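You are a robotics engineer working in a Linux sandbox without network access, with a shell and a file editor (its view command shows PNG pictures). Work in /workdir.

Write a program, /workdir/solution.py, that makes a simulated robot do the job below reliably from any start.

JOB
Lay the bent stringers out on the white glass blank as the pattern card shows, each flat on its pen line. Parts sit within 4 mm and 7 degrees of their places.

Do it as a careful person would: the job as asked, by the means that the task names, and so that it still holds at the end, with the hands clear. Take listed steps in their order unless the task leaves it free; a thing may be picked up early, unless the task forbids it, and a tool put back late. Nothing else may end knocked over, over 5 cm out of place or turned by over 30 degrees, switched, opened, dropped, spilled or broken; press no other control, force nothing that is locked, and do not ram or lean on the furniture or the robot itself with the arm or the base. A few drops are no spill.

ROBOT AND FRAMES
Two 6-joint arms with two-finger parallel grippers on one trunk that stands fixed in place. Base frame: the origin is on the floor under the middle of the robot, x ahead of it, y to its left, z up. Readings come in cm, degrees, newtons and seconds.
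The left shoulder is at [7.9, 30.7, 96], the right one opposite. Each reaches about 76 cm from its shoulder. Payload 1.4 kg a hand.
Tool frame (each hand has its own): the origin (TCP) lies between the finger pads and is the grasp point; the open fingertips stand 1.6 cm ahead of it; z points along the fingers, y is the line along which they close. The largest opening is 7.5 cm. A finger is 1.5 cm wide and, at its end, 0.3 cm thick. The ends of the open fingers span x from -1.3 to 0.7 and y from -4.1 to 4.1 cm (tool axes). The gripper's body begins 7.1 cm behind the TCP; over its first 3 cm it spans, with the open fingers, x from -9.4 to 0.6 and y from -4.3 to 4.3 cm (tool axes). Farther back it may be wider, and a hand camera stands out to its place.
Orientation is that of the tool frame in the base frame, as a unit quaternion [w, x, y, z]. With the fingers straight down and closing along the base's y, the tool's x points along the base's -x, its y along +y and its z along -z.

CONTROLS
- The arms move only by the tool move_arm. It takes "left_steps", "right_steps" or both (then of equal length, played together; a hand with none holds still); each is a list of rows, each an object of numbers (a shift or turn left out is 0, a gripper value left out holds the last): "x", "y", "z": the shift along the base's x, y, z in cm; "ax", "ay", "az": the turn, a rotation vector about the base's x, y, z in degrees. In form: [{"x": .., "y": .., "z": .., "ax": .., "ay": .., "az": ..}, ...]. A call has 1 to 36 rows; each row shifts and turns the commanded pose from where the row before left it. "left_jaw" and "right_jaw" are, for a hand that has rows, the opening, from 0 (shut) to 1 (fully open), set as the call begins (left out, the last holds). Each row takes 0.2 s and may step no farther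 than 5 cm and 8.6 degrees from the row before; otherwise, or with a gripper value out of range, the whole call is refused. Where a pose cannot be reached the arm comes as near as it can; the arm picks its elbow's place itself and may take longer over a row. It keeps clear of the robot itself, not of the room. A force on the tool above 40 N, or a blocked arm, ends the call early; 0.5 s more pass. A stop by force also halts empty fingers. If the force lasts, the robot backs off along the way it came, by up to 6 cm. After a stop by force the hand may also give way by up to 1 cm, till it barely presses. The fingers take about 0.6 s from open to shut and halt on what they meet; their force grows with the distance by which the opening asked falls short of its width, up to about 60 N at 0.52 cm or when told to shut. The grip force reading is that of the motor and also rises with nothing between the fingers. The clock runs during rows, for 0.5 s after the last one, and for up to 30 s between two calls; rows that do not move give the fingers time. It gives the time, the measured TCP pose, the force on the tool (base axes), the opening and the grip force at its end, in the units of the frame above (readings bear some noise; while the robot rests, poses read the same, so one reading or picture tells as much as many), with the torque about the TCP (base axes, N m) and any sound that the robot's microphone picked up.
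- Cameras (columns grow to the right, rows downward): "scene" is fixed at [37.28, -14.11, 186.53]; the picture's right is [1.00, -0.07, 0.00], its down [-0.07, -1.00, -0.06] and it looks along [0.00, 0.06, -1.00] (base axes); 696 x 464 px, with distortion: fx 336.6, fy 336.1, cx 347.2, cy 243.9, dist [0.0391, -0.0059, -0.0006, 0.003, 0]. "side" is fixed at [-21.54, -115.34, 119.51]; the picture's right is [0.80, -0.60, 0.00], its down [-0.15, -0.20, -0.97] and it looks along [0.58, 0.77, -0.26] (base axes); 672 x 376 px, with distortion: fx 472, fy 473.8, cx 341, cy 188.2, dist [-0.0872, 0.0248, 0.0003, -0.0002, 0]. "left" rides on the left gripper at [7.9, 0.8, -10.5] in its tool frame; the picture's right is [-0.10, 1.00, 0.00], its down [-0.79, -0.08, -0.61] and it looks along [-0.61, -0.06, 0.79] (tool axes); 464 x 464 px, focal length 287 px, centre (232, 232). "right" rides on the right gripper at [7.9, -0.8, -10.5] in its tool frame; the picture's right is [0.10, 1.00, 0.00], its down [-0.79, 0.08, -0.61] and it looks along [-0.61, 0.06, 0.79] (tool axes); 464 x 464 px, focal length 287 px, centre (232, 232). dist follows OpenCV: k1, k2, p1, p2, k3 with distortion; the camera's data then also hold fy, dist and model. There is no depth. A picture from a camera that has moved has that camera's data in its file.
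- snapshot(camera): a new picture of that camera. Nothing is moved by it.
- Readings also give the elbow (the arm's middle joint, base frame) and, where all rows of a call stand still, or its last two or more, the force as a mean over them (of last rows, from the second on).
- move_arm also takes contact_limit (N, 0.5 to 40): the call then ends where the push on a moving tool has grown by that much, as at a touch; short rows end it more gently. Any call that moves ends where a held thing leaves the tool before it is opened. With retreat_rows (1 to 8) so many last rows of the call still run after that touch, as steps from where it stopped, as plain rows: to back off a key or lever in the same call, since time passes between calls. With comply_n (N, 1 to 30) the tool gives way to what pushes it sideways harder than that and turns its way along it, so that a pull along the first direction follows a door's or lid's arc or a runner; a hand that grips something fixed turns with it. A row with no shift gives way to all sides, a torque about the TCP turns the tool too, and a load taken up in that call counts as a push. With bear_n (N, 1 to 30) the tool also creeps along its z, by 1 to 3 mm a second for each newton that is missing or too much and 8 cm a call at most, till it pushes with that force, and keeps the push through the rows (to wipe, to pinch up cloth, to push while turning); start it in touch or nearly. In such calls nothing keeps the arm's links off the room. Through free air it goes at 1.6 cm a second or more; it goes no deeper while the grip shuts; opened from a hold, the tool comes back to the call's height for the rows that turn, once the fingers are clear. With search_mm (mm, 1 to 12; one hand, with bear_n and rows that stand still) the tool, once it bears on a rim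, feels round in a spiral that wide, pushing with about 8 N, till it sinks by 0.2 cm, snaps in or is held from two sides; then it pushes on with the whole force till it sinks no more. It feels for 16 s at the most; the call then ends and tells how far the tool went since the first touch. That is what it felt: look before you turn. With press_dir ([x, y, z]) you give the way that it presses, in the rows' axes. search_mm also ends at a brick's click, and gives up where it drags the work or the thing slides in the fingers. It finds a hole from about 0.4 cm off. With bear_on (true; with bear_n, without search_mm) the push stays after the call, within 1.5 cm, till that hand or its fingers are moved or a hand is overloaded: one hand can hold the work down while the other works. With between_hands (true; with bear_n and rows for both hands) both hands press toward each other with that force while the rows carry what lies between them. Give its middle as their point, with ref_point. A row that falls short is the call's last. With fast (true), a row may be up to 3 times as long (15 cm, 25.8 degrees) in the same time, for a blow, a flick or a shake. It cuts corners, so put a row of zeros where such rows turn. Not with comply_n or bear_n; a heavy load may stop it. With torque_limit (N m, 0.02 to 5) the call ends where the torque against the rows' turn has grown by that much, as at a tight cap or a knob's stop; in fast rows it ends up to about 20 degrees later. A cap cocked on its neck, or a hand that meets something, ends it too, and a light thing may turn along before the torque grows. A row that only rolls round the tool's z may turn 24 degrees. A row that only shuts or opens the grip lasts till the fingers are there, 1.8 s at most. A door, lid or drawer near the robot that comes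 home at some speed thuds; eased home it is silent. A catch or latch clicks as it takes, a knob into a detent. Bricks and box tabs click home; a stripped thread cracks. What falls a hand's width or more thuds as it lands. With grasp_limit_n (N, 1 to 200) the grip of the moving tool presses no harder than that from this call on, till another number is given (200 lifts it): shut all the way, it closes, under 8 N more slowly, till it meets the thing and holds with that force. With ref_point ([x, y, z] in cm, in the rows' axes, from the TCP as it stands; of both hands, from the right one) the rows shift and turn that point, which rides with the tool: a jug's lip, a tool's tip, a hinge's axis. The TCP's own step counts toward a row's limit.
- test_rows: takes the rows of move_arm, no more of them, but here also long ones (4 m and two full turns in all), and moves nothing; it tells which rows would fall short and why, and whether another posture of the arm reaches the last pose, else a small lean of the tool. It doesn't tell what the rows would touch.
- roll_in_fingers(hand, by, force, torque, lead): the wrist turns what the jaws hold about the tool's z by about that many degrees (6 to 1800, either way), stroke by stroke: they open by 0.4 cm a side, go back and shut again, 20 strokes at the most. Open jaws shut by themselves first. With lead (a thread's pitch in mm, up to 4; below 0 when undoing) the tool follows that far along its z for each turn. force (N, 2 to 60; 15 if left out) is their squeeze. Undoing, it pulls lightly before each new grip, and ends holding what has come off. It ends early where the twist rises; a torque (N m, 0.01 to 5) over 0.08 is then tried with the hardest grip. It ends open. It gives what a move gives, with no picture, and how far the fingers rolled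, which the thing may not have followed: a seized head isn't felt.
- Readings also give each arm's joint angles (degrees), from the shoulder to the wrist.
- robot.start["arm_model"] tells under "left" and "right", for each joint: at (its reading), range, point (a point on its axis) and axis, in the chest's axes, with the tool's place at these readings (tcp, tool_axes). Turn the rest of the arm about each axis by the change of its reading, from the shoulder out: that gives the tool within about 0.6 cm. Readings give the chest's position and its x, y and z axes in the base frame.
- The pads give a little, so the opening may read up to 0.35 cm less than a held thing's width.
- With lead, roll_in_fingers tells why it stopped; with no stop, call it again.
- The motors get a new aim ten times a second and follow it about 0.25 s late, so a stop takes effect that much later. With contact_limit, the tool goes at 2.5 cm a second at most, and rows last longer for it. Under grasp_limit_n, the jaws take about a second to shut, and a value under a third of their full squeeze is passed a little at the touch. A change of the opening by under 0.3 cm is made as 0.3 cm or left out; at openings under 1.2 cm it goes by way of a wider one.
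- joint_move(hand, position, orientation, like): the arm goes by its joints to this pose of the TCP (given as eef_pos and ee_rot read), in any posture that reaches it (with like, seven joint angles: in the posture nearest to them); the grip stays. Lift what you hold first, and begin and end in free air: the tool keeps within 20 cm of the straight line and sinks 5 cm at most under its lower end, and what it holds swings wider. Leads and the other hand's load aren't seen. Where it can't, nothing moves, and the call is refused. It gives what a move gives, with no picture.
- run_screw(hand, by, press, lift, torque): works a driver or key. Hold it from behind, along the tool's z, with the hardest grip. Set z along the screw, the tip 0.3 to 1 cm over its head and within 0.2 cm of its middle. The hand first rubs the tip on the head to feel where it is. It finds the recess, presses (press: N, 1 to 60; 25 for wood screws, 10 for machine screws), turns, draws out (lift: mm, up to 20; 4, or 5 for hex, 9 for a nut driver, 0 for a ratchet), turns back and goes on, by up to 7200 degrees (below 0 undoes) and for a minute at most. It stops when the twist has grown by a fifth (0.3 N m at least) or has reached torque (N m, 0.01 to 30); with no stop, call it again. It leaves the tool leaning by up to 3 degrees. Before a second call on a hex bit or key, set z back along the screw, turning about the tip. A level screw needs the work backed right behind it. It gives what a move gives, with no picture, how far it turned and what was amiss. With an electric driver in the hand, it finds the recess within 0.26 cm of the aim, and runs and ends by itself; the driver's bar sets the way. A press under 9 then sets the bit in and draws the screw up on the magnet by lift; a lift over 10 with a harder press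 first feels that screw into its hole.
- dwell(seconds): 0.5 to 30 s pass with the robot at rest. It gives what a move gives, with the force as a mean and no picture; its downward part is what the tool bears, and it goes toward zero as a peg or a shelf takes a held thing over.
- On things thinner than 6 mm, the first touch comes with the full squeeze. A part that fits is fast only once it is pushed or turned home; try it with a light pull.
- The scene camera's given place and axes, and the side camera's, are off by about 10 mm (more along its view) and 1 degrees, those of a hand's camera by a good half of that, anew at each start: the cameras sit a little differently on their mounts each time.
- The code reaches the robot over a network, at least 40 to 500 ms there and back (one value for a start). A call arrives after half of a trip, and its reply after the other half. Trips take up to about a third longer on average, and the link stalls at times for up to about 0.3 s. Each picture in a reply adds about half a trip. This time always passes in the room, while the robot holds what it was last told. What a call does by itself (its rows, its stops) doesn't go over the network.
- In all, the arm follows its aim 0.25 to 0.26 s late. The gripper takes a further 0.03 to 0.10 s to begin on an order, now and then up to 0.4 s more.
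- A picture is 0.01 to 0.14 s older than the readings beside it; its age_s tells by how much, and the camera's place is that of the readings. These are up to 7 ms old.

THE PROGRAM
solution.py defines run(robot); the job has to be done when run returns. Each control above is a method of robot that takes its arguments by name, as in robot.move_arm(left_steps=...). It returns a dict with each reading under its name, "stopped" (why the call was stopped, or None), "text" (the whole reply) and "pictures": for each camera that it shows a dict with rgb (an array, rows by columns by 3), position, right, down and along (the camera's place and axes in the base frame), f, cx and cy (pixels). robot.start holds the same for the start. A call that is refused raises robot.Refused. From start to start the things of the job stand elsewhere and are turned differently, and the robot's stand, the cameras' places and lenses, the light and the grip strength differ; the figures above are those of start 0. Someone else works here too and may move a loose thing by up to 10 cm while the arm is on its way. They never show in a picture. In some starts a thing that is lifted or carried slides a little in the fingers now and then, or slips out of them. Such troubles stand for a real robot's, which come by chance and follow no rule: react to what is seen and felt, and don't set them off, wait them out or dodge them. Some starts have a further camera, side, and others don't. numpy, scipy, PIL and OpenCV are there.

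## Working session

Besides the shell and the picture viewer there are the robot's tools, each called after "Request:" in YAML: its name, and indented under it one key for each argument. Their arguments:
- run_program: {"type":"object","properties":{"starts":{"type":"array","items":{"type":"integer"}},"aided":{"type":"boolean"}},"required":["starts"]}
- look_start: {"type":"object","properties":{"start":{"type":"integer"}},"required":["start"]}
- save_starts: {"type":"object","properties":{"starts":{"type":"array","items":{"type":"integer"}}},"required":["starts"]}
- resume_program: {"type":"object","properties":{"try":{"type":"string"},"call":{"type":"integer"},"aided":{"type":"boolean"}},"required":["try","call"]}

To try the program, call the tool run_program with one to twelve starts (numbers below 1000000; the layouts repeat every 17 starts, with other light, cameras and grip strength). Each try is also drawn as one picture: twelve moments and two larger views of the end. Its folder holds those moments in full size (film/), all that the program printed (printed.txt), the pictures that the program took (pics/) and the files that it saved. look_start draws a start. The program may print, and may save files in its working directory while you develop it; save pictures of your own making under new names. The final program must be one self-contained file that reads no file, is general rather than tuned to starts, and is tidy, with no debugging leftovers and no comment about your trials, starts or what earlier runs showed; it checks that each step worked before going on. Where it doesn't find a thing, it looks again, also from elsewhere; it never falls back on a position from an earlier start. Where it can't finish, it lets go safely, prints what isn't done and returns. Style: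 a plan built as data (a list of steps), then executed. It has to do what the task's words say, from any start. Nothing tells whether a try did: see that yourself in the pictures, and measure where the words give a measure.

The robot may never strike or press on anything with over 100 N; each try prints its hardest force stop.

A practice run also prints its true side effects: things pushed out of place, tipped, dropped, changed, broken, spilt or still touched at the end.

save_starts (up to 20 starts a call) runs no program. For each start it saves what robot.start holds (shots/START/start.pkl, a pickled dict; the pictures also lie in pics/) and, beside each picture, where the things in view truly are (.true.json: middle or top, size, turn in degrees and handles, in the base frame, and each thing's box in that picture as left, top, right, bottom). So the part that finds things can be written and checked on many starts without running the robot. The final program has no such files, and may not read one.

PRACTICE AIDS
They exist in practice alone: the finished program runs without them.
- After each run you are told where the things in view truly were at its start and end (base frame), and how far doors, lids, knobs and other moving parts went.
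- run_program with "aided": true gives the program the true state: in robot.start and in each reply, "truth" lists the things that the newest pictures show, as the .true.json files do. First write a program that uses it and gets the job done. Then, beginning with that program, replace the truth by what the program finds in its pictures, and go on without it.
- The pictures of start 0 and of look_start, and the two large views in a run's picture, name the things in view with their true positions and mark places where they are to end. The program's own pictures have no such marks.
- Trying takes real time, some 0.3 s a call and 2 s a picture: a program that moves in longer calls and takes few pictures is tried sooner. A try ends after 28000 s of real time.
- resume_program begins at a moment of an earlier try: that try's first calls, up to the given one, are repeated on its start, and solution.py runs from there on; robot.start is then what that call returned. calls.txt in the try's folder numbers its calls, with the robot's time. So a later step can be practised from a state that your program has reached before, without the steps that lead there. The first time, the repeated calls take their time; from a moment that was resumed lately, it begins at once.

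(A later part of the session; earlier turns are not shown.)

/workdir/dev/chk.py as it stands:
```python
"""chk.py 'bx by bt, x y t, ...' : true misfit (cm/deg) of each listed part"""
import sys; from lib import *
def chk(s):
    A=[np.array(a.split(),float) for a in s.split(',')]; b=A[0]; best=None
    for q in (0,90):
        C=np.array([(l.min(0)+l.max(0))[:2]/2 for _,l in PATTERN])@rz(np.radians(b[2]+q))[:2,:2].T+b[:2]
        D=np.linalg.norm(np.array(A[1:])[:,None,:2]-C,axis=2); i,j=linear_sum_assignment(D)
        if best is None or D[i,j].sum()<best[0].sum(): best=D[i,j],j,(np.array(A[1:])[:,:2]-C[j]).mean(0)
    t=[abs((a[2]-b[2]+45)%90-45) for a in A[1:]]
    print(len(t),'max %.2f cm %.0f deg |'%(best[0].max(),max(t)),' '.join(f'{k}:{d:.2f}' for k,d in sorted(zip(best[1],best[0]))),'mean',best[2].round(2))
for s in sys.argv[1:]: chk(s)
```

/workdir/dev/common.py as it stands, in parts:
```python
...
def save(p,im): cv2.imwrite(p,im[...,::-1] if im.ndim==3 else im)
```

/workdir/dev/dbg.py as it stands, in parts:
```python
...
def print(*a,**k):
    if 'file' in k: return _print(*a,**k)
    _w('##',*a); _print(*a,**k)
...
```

View /workdir/runs/031_start69/film.png

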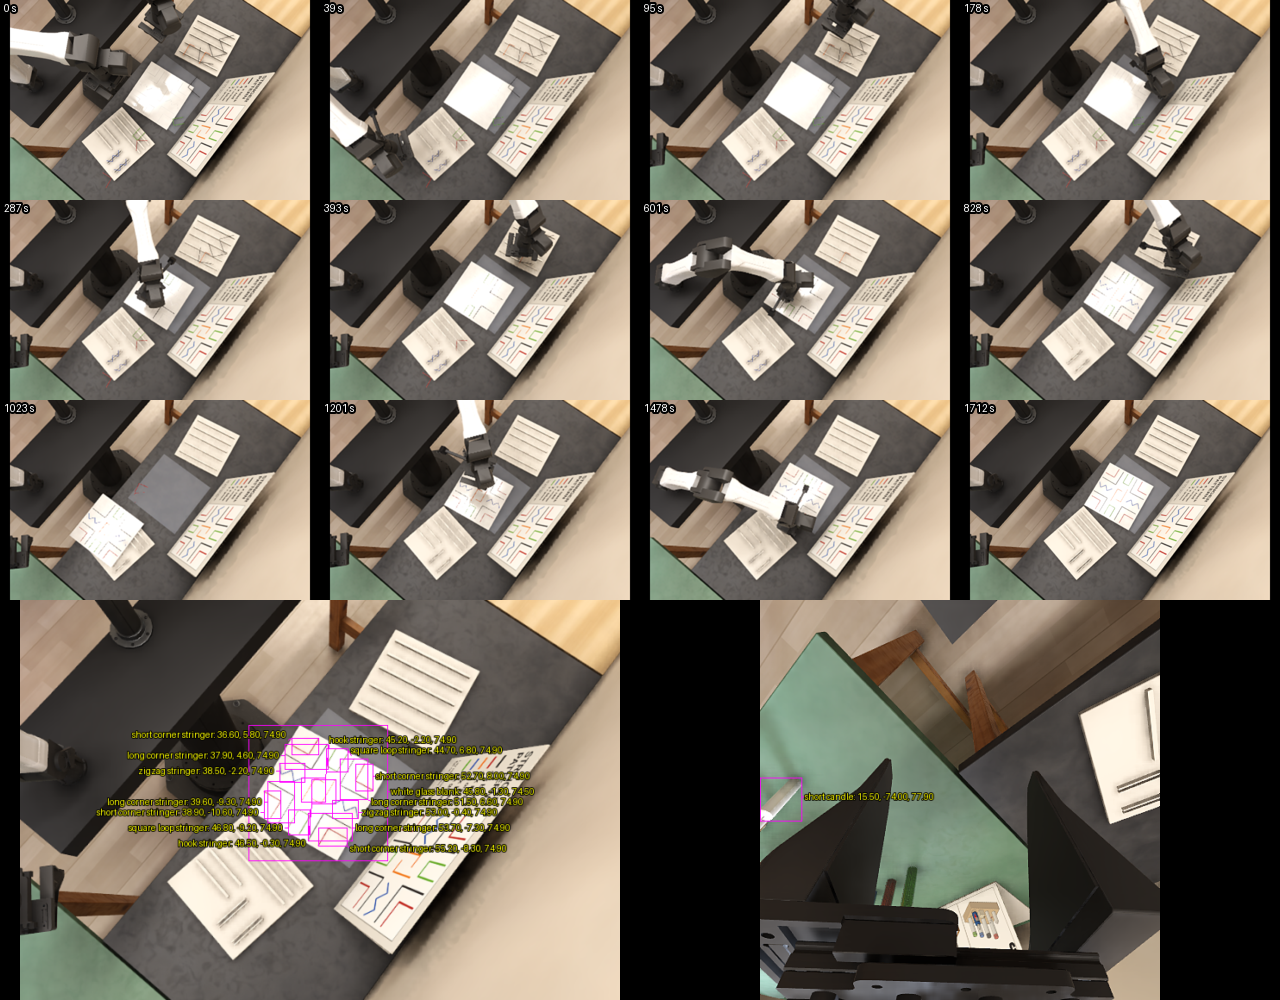

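Request:
run_program:
  starts: [74,75,76,77,78,79]

```text
start 74: the program ran to its end; ended at 990 s after 578 calls; force stops 0; side effects: none; picture: runs/032_start74/film.png
truly, at the start (base frame, cm): white glass blank middle [48.5, -2.5, 74.5], turned -90.0 degrees; long corner stringer middle [58.9, 36.3, 75.3], turned -95.0 degrees; long corner stringer middle [34.2, 36.6, 74.1], turned -110.0 degrees; long corner stringer middle [55.8, 33.0, 75.7], turned 142.0 degrees; long corner stringer middle [54.8, 30.7, 75.8], turned -49.0 degrees; hook stringer middle [39.9, 20.2, 75.8], turned -94.0 degrees; hook stringer middle [47.8, 19.6, 75.8], turned -94.0 degrees; short corner stringer middle [45.1, -29.8, 75.7], turned -88.0 degrees; short corner stringer middle [61.3, -37.7, 74.1], turned -3.0 degrees; short corner stringer middle [33.1, -20.3, 74.1], turned -118.0 degrees; short corner stringer middle [56.4, -24.8, 75.8], turned -48.0 degrees; square loop stringer middle [61.9, -35.4, 74.1], turned 71.0 degrees; square loop stringer middle [60.3, 1.3, 74.7], turned 19.0 degrees; zigzag stringer middle [51.6, -36.1, 75.8], turned -93.0 degrees; zigzag stringer middle [56.4, -36.4, 75.8], turned -93.0 degrees; ribbed cooling slab middle [48.4, -30.9, 74.8], turned -93.0 degrees
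truly, at the end (base frame, cm): white glass blank middle [48.5, -2.5, 74.5], turned -90.0 degrees; long corner stringer middle [41.5, -9.6, 74.9], turned 180.0 degrees; long corner stringer middle [55.5, -9.5, 74.9], turned -90.0 degrees; long corner stringer middle [41.6, 4.6, 74.9], turned 89.0 degrees; long corner stringer middle [55.6, 4.5, 74.9], turned 0.0 degrees; hook stringer middle [47.6, -1.6, 74.9], turned -180.0 degrees; hook stringer middle [49.5, -3.2, 74.9], turned 0.0 degrees; short corner stringer middle [56.7, -10.7, 74.9], turned -90.0 degrees; short corner stringer middle [40.3, 5.7, 74.9], turned 91.0 degrees; short corner stringer middle [40.4, -10.7, 74.9], turned 180.0 degrees; short corner stringer middle [56.7, 5.8, 74.9], turned 0.0 degrees; square loop stringer middle [40.4, -2.3, 74.9], turned 180.0 degrees; square loop stringer middle [56.6, -2.6, 74.9], turned -1.0 degrees; zigzag stringer middle [48.3, 4.8, 74.9], turned 90.0 degrees; zigzag stringer middle [48.4, -9.7, 74.9], turned -90.0 degrees; matchbox middle [43.0, 65.0, 74.9], turned -20.0 degrees
Trouble: the red stringer is not where it was
Trouble: the fingers do not hold the black stringer; they are 0.00 cm apart
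Trouble: the fingers do not hold the blue stringer; they are 0.00 cm apart

start 75: the program ran to its end; ended at 932 s after 514 calls; force stops 0; side effects: none; picture: runs/032_start75/film.png
truly, at the start (base frame, cm): white glass blank middle [43.5, -7.5, 74.5], turned -90.0 degrees; long corner stringer middle [52.4, 32.0, 75.2], turned -62.0 degrees; long corner stringer middle [38.5, 31.3, 75.4], turned 49.0 degrees; long corner stringer middle [51.3, 10.0, 74.7], turned 178.0 degrees; long corner stringer middle [52.7, 27.8, 75.8], turned -55.0 degrees; hook stringer middle [36.8, 18.8, 75.8], turned -100.0 degrees; hook stringer middle [44.6, 17.4, 75.8], turned -100.0 degrees; short corner stringer middle [48.4, -26.2, 75.7], turned -175.0 degrees; short corner stringer middle [29.7, -11.1, 74.5], turned 77.0 degrees; short corner stringer middle [33.1, -17.7, 74.9], turned 145.0 degrees; short corner stringer middle [49.9, -27.5, 75.8], turned -41.0 degrees; square loop stringer middle [46.5, -25.0, 75.7], turned -177.0 degrees; square loop stringer middle [34.4, -18.2, 75.0], turned 146.0 degrees; zigzag stringer middle [46.6, -39.4, 75.8], turned -86.0 degrees; zigzag stringer middle [51.4, -39.0, 75.8], turned -86.0 degrees; ribbed cooling slab middle [43.7, 24.6, 74.8], turned -100.0 degrees
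truly, at the end (base frame, cm): white glass blank middle [43.6, -7.5, 74.5], turned -90.0 degrees; long corner stringer middle [36.6, -14.4, 74.9], turned 179.0 degrees; long corner stringer middle [50.4, -14.4, 74.9], turned -91.0 degrees; long corner stringer middle [36.6, -0.4, 74.9], turned 90.0 degrees; long corner stringer middle [50.7, -0.4, 74.9], turned 0.0 degrees; hook stringer middle [42.7, -6.8, 74.9], turned -179.0 degrees; hook stringer middle [44.6, -8.4, 74.9], turned 0.0 degrees; short corner stringer middle [35.4, -15.7, 74.9], turned 179.0 degrees; short corner stringer middle [35.4, 0.8, 74.9], turned 90.0 degrees; short corner stringer middle [51.7, -15.6, 74.9], turned -90.0 degrees; short corner stringer middle [52.0, 0.7, 74.9], turned 0.0 degrees; square loop stringer middle [35.7, -7.5, 74.9], turned -179.0 degrees; square loop stringer middle [51.7, -7.5, 74.9], turned 0.0 degrees; zigzag stringer middle [43.6, -0.2, 74.9], turned 90.0 degrees; zigzag stringer middle [43.6, -14.8, 74.9], turned -90.0 degrees; ribbed cooling slab middle [42.7, -34.7, 74.8], turned -86.0 degrees
Trouble: the fingers do not hold the black stringer; they are 0.00 cm apart
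Trouble: the fingers do not hold the green stringer; they are 0.00 cm apart

start 76: the program ran to its end; ended at 1540 s after 783 calls; force stops 0; side effects: none; picture: runs/032_start76/film.png
truly, at the start (base frame, cm): white glass blank middle [32.2, -12.6, 74.8], turned -64.0 degrees; long corner stringer middle [37.9, 6.1, 75.0], turned 63.0 degrees; long corner stringer middle [37.9, 3.1, 74.7], turned 170.0 degrees; long corner stringer middle [40.8, 20.7, 75.8], turned -45.0 degrees; hook stringer middle [26.7, 9.1, 75.8], turned -90.0 degrees; hook stringer middle [34.7, 9.1, 75.8], turned -90.0 degrees; short corner stringer middle [26.6, -50.1, 75.1], turned -28.0 degrees; short corner stringer middle [40.6, -40.1, 76.0], turned -47.0 degrees; short corner stringer middle [38.9, -35.8, 75.8], turned -28.0 degrees; square loop stringer middle [28.9, -52.0, 75.5], turned -69.0 degrees; zigzag stringer middle [38.2, -48.1, 75.8], turned -73.0 degrees; zigzag stringer middle [42.8, -46.7, 75.8], turned -73.0 degrees; ribbed cooling slab middle [32.5, 16.0, 74.8], turned -90.0 degrees; ribbed cooling slab middle [33.4, -44.3, 74.8], turned -73.0 degrees; pattern card middle [56.7, -12.5, 88.3], turned -90.0 degrees
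truly, at the end (base frame, cm): white glass blank middle [32.7, -13.4, 74.5], turned -64.0 degrees; long corner stringer middle [42.1, -16.5, 74.9], turned -64.0 degrees; long corner stringer middle [29.5, -22.8, 74.9], turned -154.0 degrees; long corner stringer middle [23.4, -10.3, 74.9], turned 116.0 degrees; long corner stringer middle [35.8, -4.1, 74.9], turned 27.0 degrees; hook stringer middle [33.8, -13.8, 74.9], turned 26.0 degrees; hook stringer middle [31.4, -13.1, 74.9], turned -155.0 degrees; short corner stringer middle [21.7, -9.7, 74.9], turned 116.0 degrees; short corner stringer middle [43.6, -17.3, 74.9], turned -63.0 degrees; short corner stringer middle [36.3, -2.3, 74.9], turned 27.0 degrees; short corner stringer middle [28.9, -24.4, 74.9], turned -154.0 degrees; square loop stringer middle [25.5, -17.0, 74.9], turned -154.0 degrees; square loop stringer middle [40.0, -9.8, 74.9], turned 26.0 degrees; zigzag stringer middle [29.4, -6.9, 74.9], turned 116.0 degrees; zigzag stringer middle [35.8, -19.7, 74.9], turned -64.0 degrees; matchbox middle [28.0, 55.0, 74.9], turned -20.0 degrees
Trouble: the black stringer is not where it was
Trouble: the black stringer is not where it was
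Trouble: the black stringer is not where it was
Trouble: the black stringer is not where it was

start 77: the program ran to its end; ended at 1757 s after 838 calls; force stops 0; side effects: none; picture: runs/032_start77/film.png
truly, at the start (base frame, cm): white glass blank middle [38.9, -17.0, 74.6], turned 1.0 degrees; long corner stringer middle [55.8, 21.1, 74.9], turned -33.0 degrees; long corner stringer middle [45.9, -15.8, 75.1], turned -74.0 degrees; long corner stringer middle [50.6, 18.5, 75.8], turned -56.0 degrees; hook stringer middle [34.4, 10.0, 75.8], turned -101.0 degrees; hook stringer middle [42.3, 8.4, 75.8], turned -101.0 degrees; short corner stringer middle [51.9, -15.1, 74.3], turned 60.0 degrees; short corner stringer middle [52.7, -12.4, 74.3], turned 5.0 degrees; short corner stringer middle [47.0, -3.7, 74.3], turned 26.0 degrees; short corner stringer middle [53.0, -36.7, 75.8], turned -43.0 degrees; square loop stringer middle [33.5, -32.6, 74.6], turned -149.0 degrees; square loop stringer middle [41.8, -31.3, 74.8], turned 127.0 degrees; zigzag stringer middle [49.1, -48.4, 75.8], turned -88.0 degrees; zigzag stringer middle [53.9, -48.3, 75.8], turned -88.0 degrees; ribbed cooling slab middle [41.5, 15.6, 74.8], turned -101.0 degrees; ribbed cooling slab middle [45.5, -43.5, 74.8], turned -88.0 degrees
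truly, at the end (base frame, cm): white glass blank middle [38.8, -17.5, 74.5], turned 0.0 degrees; long corner stringer middle [46.1, -10.6, 74.9], turned -1.0 degrees; long corner stringer middle [31.8, -24.5, 74.9], turned -89.0 degrees; long corner stringer middle [45.8, -24.5, 74.9], turned -91.0 degrees; long corner stringer middle [31.7, -10.5, 74.9], turned 91.0 degrees; hook stringer middle [39.6, -16.6, 74.9], turned 90.0 degrees; hook stringer middle [37.9, -18.4, 74.9], turned -91.0 degrees; short corner stringer middle [30.8, -9.4, 74.9], turned 90.0 degrees; short corner stringer middle [47.1, -25.7, 74.9], turned 0.0 degrees; short corner stringer middle [47.1, -9.3, 74.9], turned -1.0 degrees; short corner stringer middle [30.6, -25.5, 74.9], turned 179.0 degrees; square loop stringer middle [38.8, -25.7, 74.9], turned -90.0 degrees; square loop stringer middle [38.9, -9.4, 74.9], turned 90.0 degrees; zigzag stringer middle [46.0, -17.7, 74.9], turned 0.0 degrees; zigzag stringer middle [31.7, -17.4, 74.9], turned 180.0 degrees; yellow pane middle [29.0, 67.5, 80.2], turned -180.0 degrees
Trouble: the blank is not where it was
Trouble: the blank is not where it was
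Trouble: the blank is not where it was
Trouble: the blank is not where it was
Trouble: the blank is not where it was
Trouble: the blank is not where it was
Trouble: the blank is not where it was
Trouble: the blank is not where it was
Trouble: the arm fell short of its pose
Trouble: the blank is not where it was
Trouble: the fingers do not hold the green stringer; they are 0.00 cm apart
Trouble: the blank is not where it was
Trouble: the blank is not where it was

start 78: the program ran to its end; ended at 1386 s after 758 calls; force stops 0; side effects: none; picture: runs/032_start78/film.png
truly, at the start (base frame, cm): white glass blank middle [42.8, -11.5, 74.7], turned -18.0 degrees; long corner stringer middle [47.2, 2.3, 74.2], turned 2.0 degrees; long corner stringer middle [46.3, -5.4, 75.2], turned 151.0 degrees; long corner stringer middle [37.9, 6.4, 74.1], turned 40.0 degrees; long corner stringer middle [53.2, 21.9, 75.8], turned -47.0 degrees; hook stringer middle [38.8, 10.7, 75.8], turned -91.0 degrees; hook stringer middle [46.8, 10.5, 75.8], turned -91.0 degrees; short corner stringer middle [52.8, -57.1, 74.1], turned -108.0 degrees; short corner stringer middle [39.6, -29.0, 74.9], turned 119.0 degrees; short corner stringer middle [34.3, -22.6, 74.2], turned 11.0 degrees; short corner stringer middle [51.1, -33.2, 75.8], turned -47.0 degrees; square loop stringer middle [31.6, -49.9, 74.6], turned -140.0 degrees; zigzag stringer middle [46.6, -44.7, 75.8], turned -92.0 degrees; zigzag stringer middle [51.4, -44.8, 75.8], turned -92.0 degrees; matchbox middle [43.0, 55.0, 74.9], turned -20.0 degrees; yellow pane middle [34.0, 67.5, 80.2], turned -180.0 degrees
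truly, at the end (base frame, cm): white glass blank middle [42.9, -12.0, 74.5], turned -17.0 degrees; long corner stringer middle [47.5, -20.7, 74.9], turned -107.0 degrees; long corner stringer middle [34.0, -16.5, 74.9], turned 163.0 degrees; long corner stringer middle [51.5, -7.4, 74.9], turned -16.0 degrees; long corner stringer middle [38.3, -3.2, 74.9], turned 71.0 degrees; hook stringer middle [41.8, -12.5, 74.9], turned -107.0 degrees; hook stringer middle [43.8, -11.4, 74.9], turned 72.0 degrees; short corner stringer middle [32.7, -17.3, 74.9], turned 163.0 degrees; short corner stringer middle [53.1, -6.6, 74.9], turned -17.0 degrees; short corner stringer middle [37.4, -1.7, 74.9], turned 73.0 degrees; short corner stringer middle [48.2, -22.1, 74.9], turned -107.0 degrees; square loop stringer middle [40.4, -19.6, 74.9], turned -107.0 degrees; square loop stringer middle [45.3, -4.2, 74.9], turned 73.0 degrees; zigzag stringer middle [49.8, -14.1, 74.9], turned -17.0 degrees; zigzag stringer middle [35.8, -9.8, 74.9], turned 163.0 degrees; yellow pane middle [34.0, 67.5, 80.2], turned -180.0 degrees

start 79: the program ran to its end; ended at 1064 s after 536 calls; force stops 1, the hardest at 40 N; side effects: none; picture: runs/032_start79/film.png
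truly, at the start (base frame, cm): white glass blank middle [47.6, -5.9, 74.5], turned 174.0 degrees; long corner stringer middle [41.4, 7.8, 75.0], turned 76.0 degrees; long corner stringer middle [57.9, 32.1, 75.1], turned 2.0 degrees; long corner stringer middle [55.4, 33.7, 74.6], turned 111.0 degrees; long corner stringer middle [60.0, 24.4, 75.8], turned -47.0 degrees; hook stringer middle [45.4, 13.4, 75.8], turned -92.0 degrees; hook stringer middle [53.4, 13.1, 75.8], turned -92.0 degrees; short corner stringer middle [32.9, -38.9, 74.1], turned -103.0 degrees; short corner stringer middle [59.1, -26.2, 74.1], turned -161.0 degrees; short corner stringer middle [57.6, -31.4, 75.8], turned -49.0 degrees; square loop stringer middle [51.5, -10.8, 75.0], turned 107.0 degrees; square loop stringer middle [50.2, -45.2, 75.5], turned -97.0 degrees; zigzag stringer middle [52.6, -42.7, 75.8], turned -94.0 degrees; zigzag stringer middle [57.4, -43.0, 75.8], turned -94.0 degrees; ribbed cooling slab middle [49.5, -37.5, 74.8], turned -94.0 degrees; ribbed cooling slab middle [51.5, 20.1, 74.8], turned -92.0 degrees
truly, at the end (base frame, cm): white glass blank middle [47.6, -5.9, 74.5], turned 174.0 degrees; long corner stringer middle [40.0, -12.2, 74.9], turned 174.0 degrees; long corner stringer middle [41.4, 1.9, 74.9], turned 85.0 degrees; long corner stringer middle [55.2, 0.4, 74.9], turned -5.0 degrees; long corner stringer middle [53.7, -13.6, 74.9], turned -96.0 degrees; hook stringer middle [48.4, -4.9, 74.9], turned 85.0 degrees; hook stringer middle [46.7, -6.8, 74.9], turned -95.0 degrees; short corner stringer middle [40.4, 3.1, 74.9], turned 84.0 degrees; short corner stringer middle [54.8, -14.9, 74.9], turned -96.0 degrees; short corner stringer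 middle [38.6, -13.4, 74.9], turned 174.0 degrees; short corner stringer middle [56.6, 1.5, 74.9], turned -6.0 degrees; square loop stringer middle [46.8, -13.9, 74.9], turned -96.0 degrees; square loop stringer middle [48.4, 2.2, 74.9], turned 84.0 degrees; zigzag stringer middle [40.4, -5.1, 74.9], turned 175.0 degrees; zigzag stringer middle [54.8, -6.6, 74.9], turned -6.0 degrees; matchbox middle [43.0, 60.0, 74.9], turned -20.0 degrees
Trouble: the arm stopped: stopped in row 1 (right hand): the force on the tool passed its limit at 40 N (the readings are from after the stop); the commanded pose is now the measured one
```

```bash
cd /workdir/dev; export OMP_NUM_THREADS=1 OPENBLAS_NUM_THREADS=1
python3 chk.py "48.5 -2.5 -90,41.5 -9.6 180,55.5 -9.5 -90,41.6 4.6 89,55.6 4.5 0,47.6 -1.6 -180,49.5 -3.2 0,56.7 -10.7 -90,40.3 5.7 91,40.4 -10.7 180,56.7 5.8 0,40.4 -2.3 180,56.6 -2.6 -1,48.3 4.8 90,48.4 -9.7 -90" \
"43.6 -7.5 -90,36.6 -14.4 179,50.4 -14.4 -91,36.6 -0.4 90,50.7 -0.4 0,42.7 -6.8 -179,44.6 -8.4 0,35.4 -15.7 179,35.4 0.8 90,51.7 -15.6 -90,52.0 0.7 0,35.7 -7.5 -179,51.7 -7.5 0,43.6 -0.2 90,43.6 -14.8 -90" \
"32.7 -13.4 -64,42.1 -16.5 -64,29.5 -22.8 -154,23.4 -10.3 116,35.8 -4.1 27,33.8 -13.8 26,31.4 -13.1 -155,21.7 -9.7 116,43.6 -17.3 -63,36.3 -2.3 27,28.9 -24.4 -154,25.5 -17.0 -154,40.0 -9.8 26,29.4 -6.9 116,35.8 -19.7 -64" \
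"38.8 -17.5 0,46.1 -10.6 -1,31.8 -24.5 -89,45.8 -24.5 -91,31.7 -10.5 91,39.6 -16.6 90,37.9 -18.4 -91,30.8 -9.4 90,47.1 -25.7 0,47.1 -9.3 -1,30.6 -25.5 179,38.8 -25.7 -90,38.9 -9.4 90,46.0 -17.7 0,31.7 -17.4 180" \
"42.9 -12.0 -17,47.5 -20.7 -107,34.0 -16.5 163,51.5 -7.4 -16,38.3 -3.2 71,41.8 -12.5 -107,43.8 -11.4 72,32.7 -17.3 163,53.1 -6.6 -17,37.4 -1.7 73,48.2 -22.1 -107,40.4 -19.6 -107,45.3 -4.2 73,49.8 -14.1 -17,35.8 -9.8 163" \
"47.6 -5.9 174,40.0 -12.2 174,41.4 1.9 85,55.2 0.4 -5,53.7 -13.6 -96,48.4 -4.9 85,46.7 -6.8 -95,40.4 3.1 84,54.8 -14.9 -96,38.6 -13.4 174,56.6 1.5 -6,46.8 -13.9 -96,48.4 2.2 84,40.4 -5.1 175,54.8 -6.6 -6"
cd ../runs/032_start77; ls | head; ls pics | wc -l; ls film; cat printed.txt
```

```text
14 max 0.22 cm 1 deg | 0:0.00 1:0.00 2:0.10 3:0.10 4:0.14 5:0.00 6:0.10 7:0.10 8:0.10 9:0.10 10:0.22 11:0.20 12:0.14 13:0.10 mean [0.01 0.04]
14 max 0.22 cm 1 deg | 0:0.22 1:0.14 2:0.14 3:0.20 4:0.10 5:0.10 6:0.10 7:0.00 8:0.00 9:0.10 10:0.10 11:0.20 12:0.14 13:0.10 mean [0.02 0.03]
14 max 0.22 cm 1 deg | 0:0.13 1:0.14 2:0.14 3:0.22 4:0.14 5:0.08 6:0.05 7:0.04 8:0.05 9:0.14 10:0.15 11:0.09 12:0.10 13:0.18 mean [-0.04 -0.01]
14 max 0.32 cm 1 deg | 0:0.32 1:0.10 2:0.10 3:0.22 4:0.00 5:0.20 6:0.00 7:0.10 8:0.10 9:0.10 10:0.14 11:0.10 12:0.00 13:0.20 mean [ 0.05 -0.01]
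14 max 0.23 cm 2 deg | 0:0.15 1:0.06 2:0.08 3:0.08 4:0.22 5:0.15 6:0.06 7:0.20 8:0.06 9:0.15 10:0.23 11:0.20 12:0.13 13:0.02 mean [-0.07  0.06]
14 max 0.21 cm 1 deg | 0:0.12 1:0.20 2:0.13 3:0.10 4:0.12 5:0.10 6:0.11 7:0.10 8:0.07 9:0.21 10:0.07 11:0.06 12:0.09 13:0.06 mean [-0.01  0.02]
calls.txt
film
film.png
pics
printed.txt
solution.py
470
00_0s.png
01_34s.png
02_86s.png
03_169s.png
04_255s.png
05_382s.png
06_607s.png
07_851s.png
08_1064s.png
09_1257s.png
10_1547s.png
11_1757s.png
Trouble: the blank is not where it was
Trouble: the blank is not where it was
Trouble: the blank is not where it was
Trouble: the blank is not where it was
Trouble: the blank is not where it was
Trouble: the blank is not where it was
Trouble: the blank is not where it was
Trouble: the blank is not where it was
Trouble: the arm fell short of its pose
Trouble: the blank is not where it was
Trouble: the fingers do not hold the green stringer; they are 0.00 cm apart
Trouble: the blank is not where it was
Trouble: the blank is not where it was
```

View /workdir/runs/032_start77/film.png

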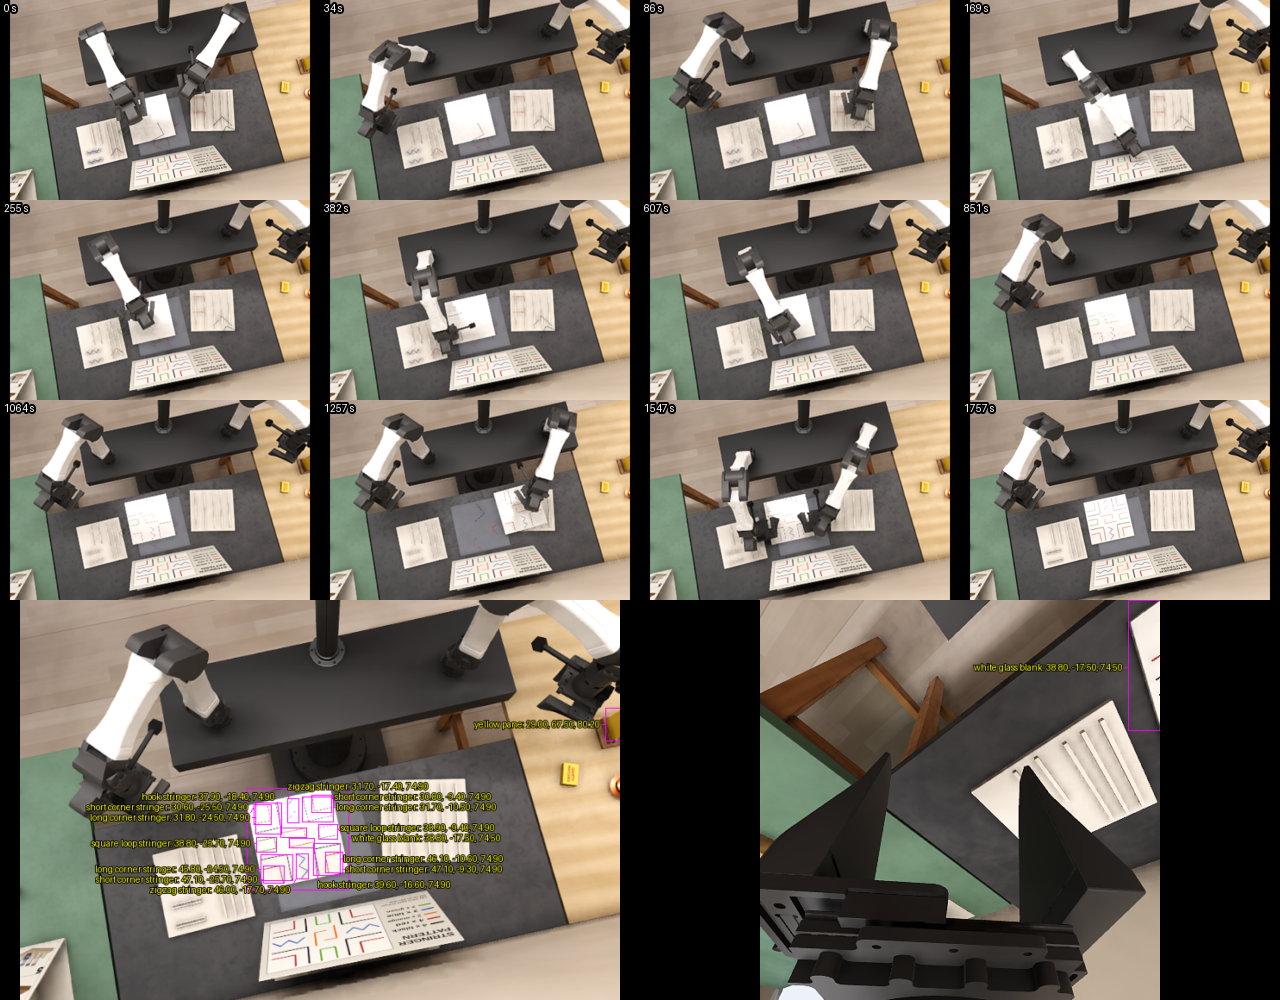

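```bash
cd /workdir/runs/032_start77; python3 -c "
from PIL import Image
im=Image.open('film/11_1757s.png'); print(im.size)
w,h=im.size
im.crop((int(w*.3),int(h*.42),int(w*.7),int(h*.98))).resize((1000,int(1000*h*.56/(w*.4))),Image.LANCZOS).save('/workdir/dev/end77.png')"
ls pics | tail -8; grep -n "is not where it was" /workdir/solution.py; sed -n 1,12p calls.txt
```

```text
(640, 400)
887_right.json
887_right.png
890_left.json
890_left.png
892_left.json
892_left.png
894_left.json
894_left.png
1726:        super().__init__(f"the {name if name == 'blank' else name + ' slab'} is not where it was")
1995:            raise Trouble(f"the {part.kind} stringer is not where it was")
1 4.6 s move_arm
2 7.7 s move_arm
3 7.8 s snapshot
4 13.3 s move_arm
5 13.5 s snapshot
6 16.8 s move_arm
7 16.9 s snapshot
8 19.2 s move_arm
9 19.4 s snapshot
10 22.3 s move_arm
11 22.5 s snapshot
12 25.2 s move_arm
```

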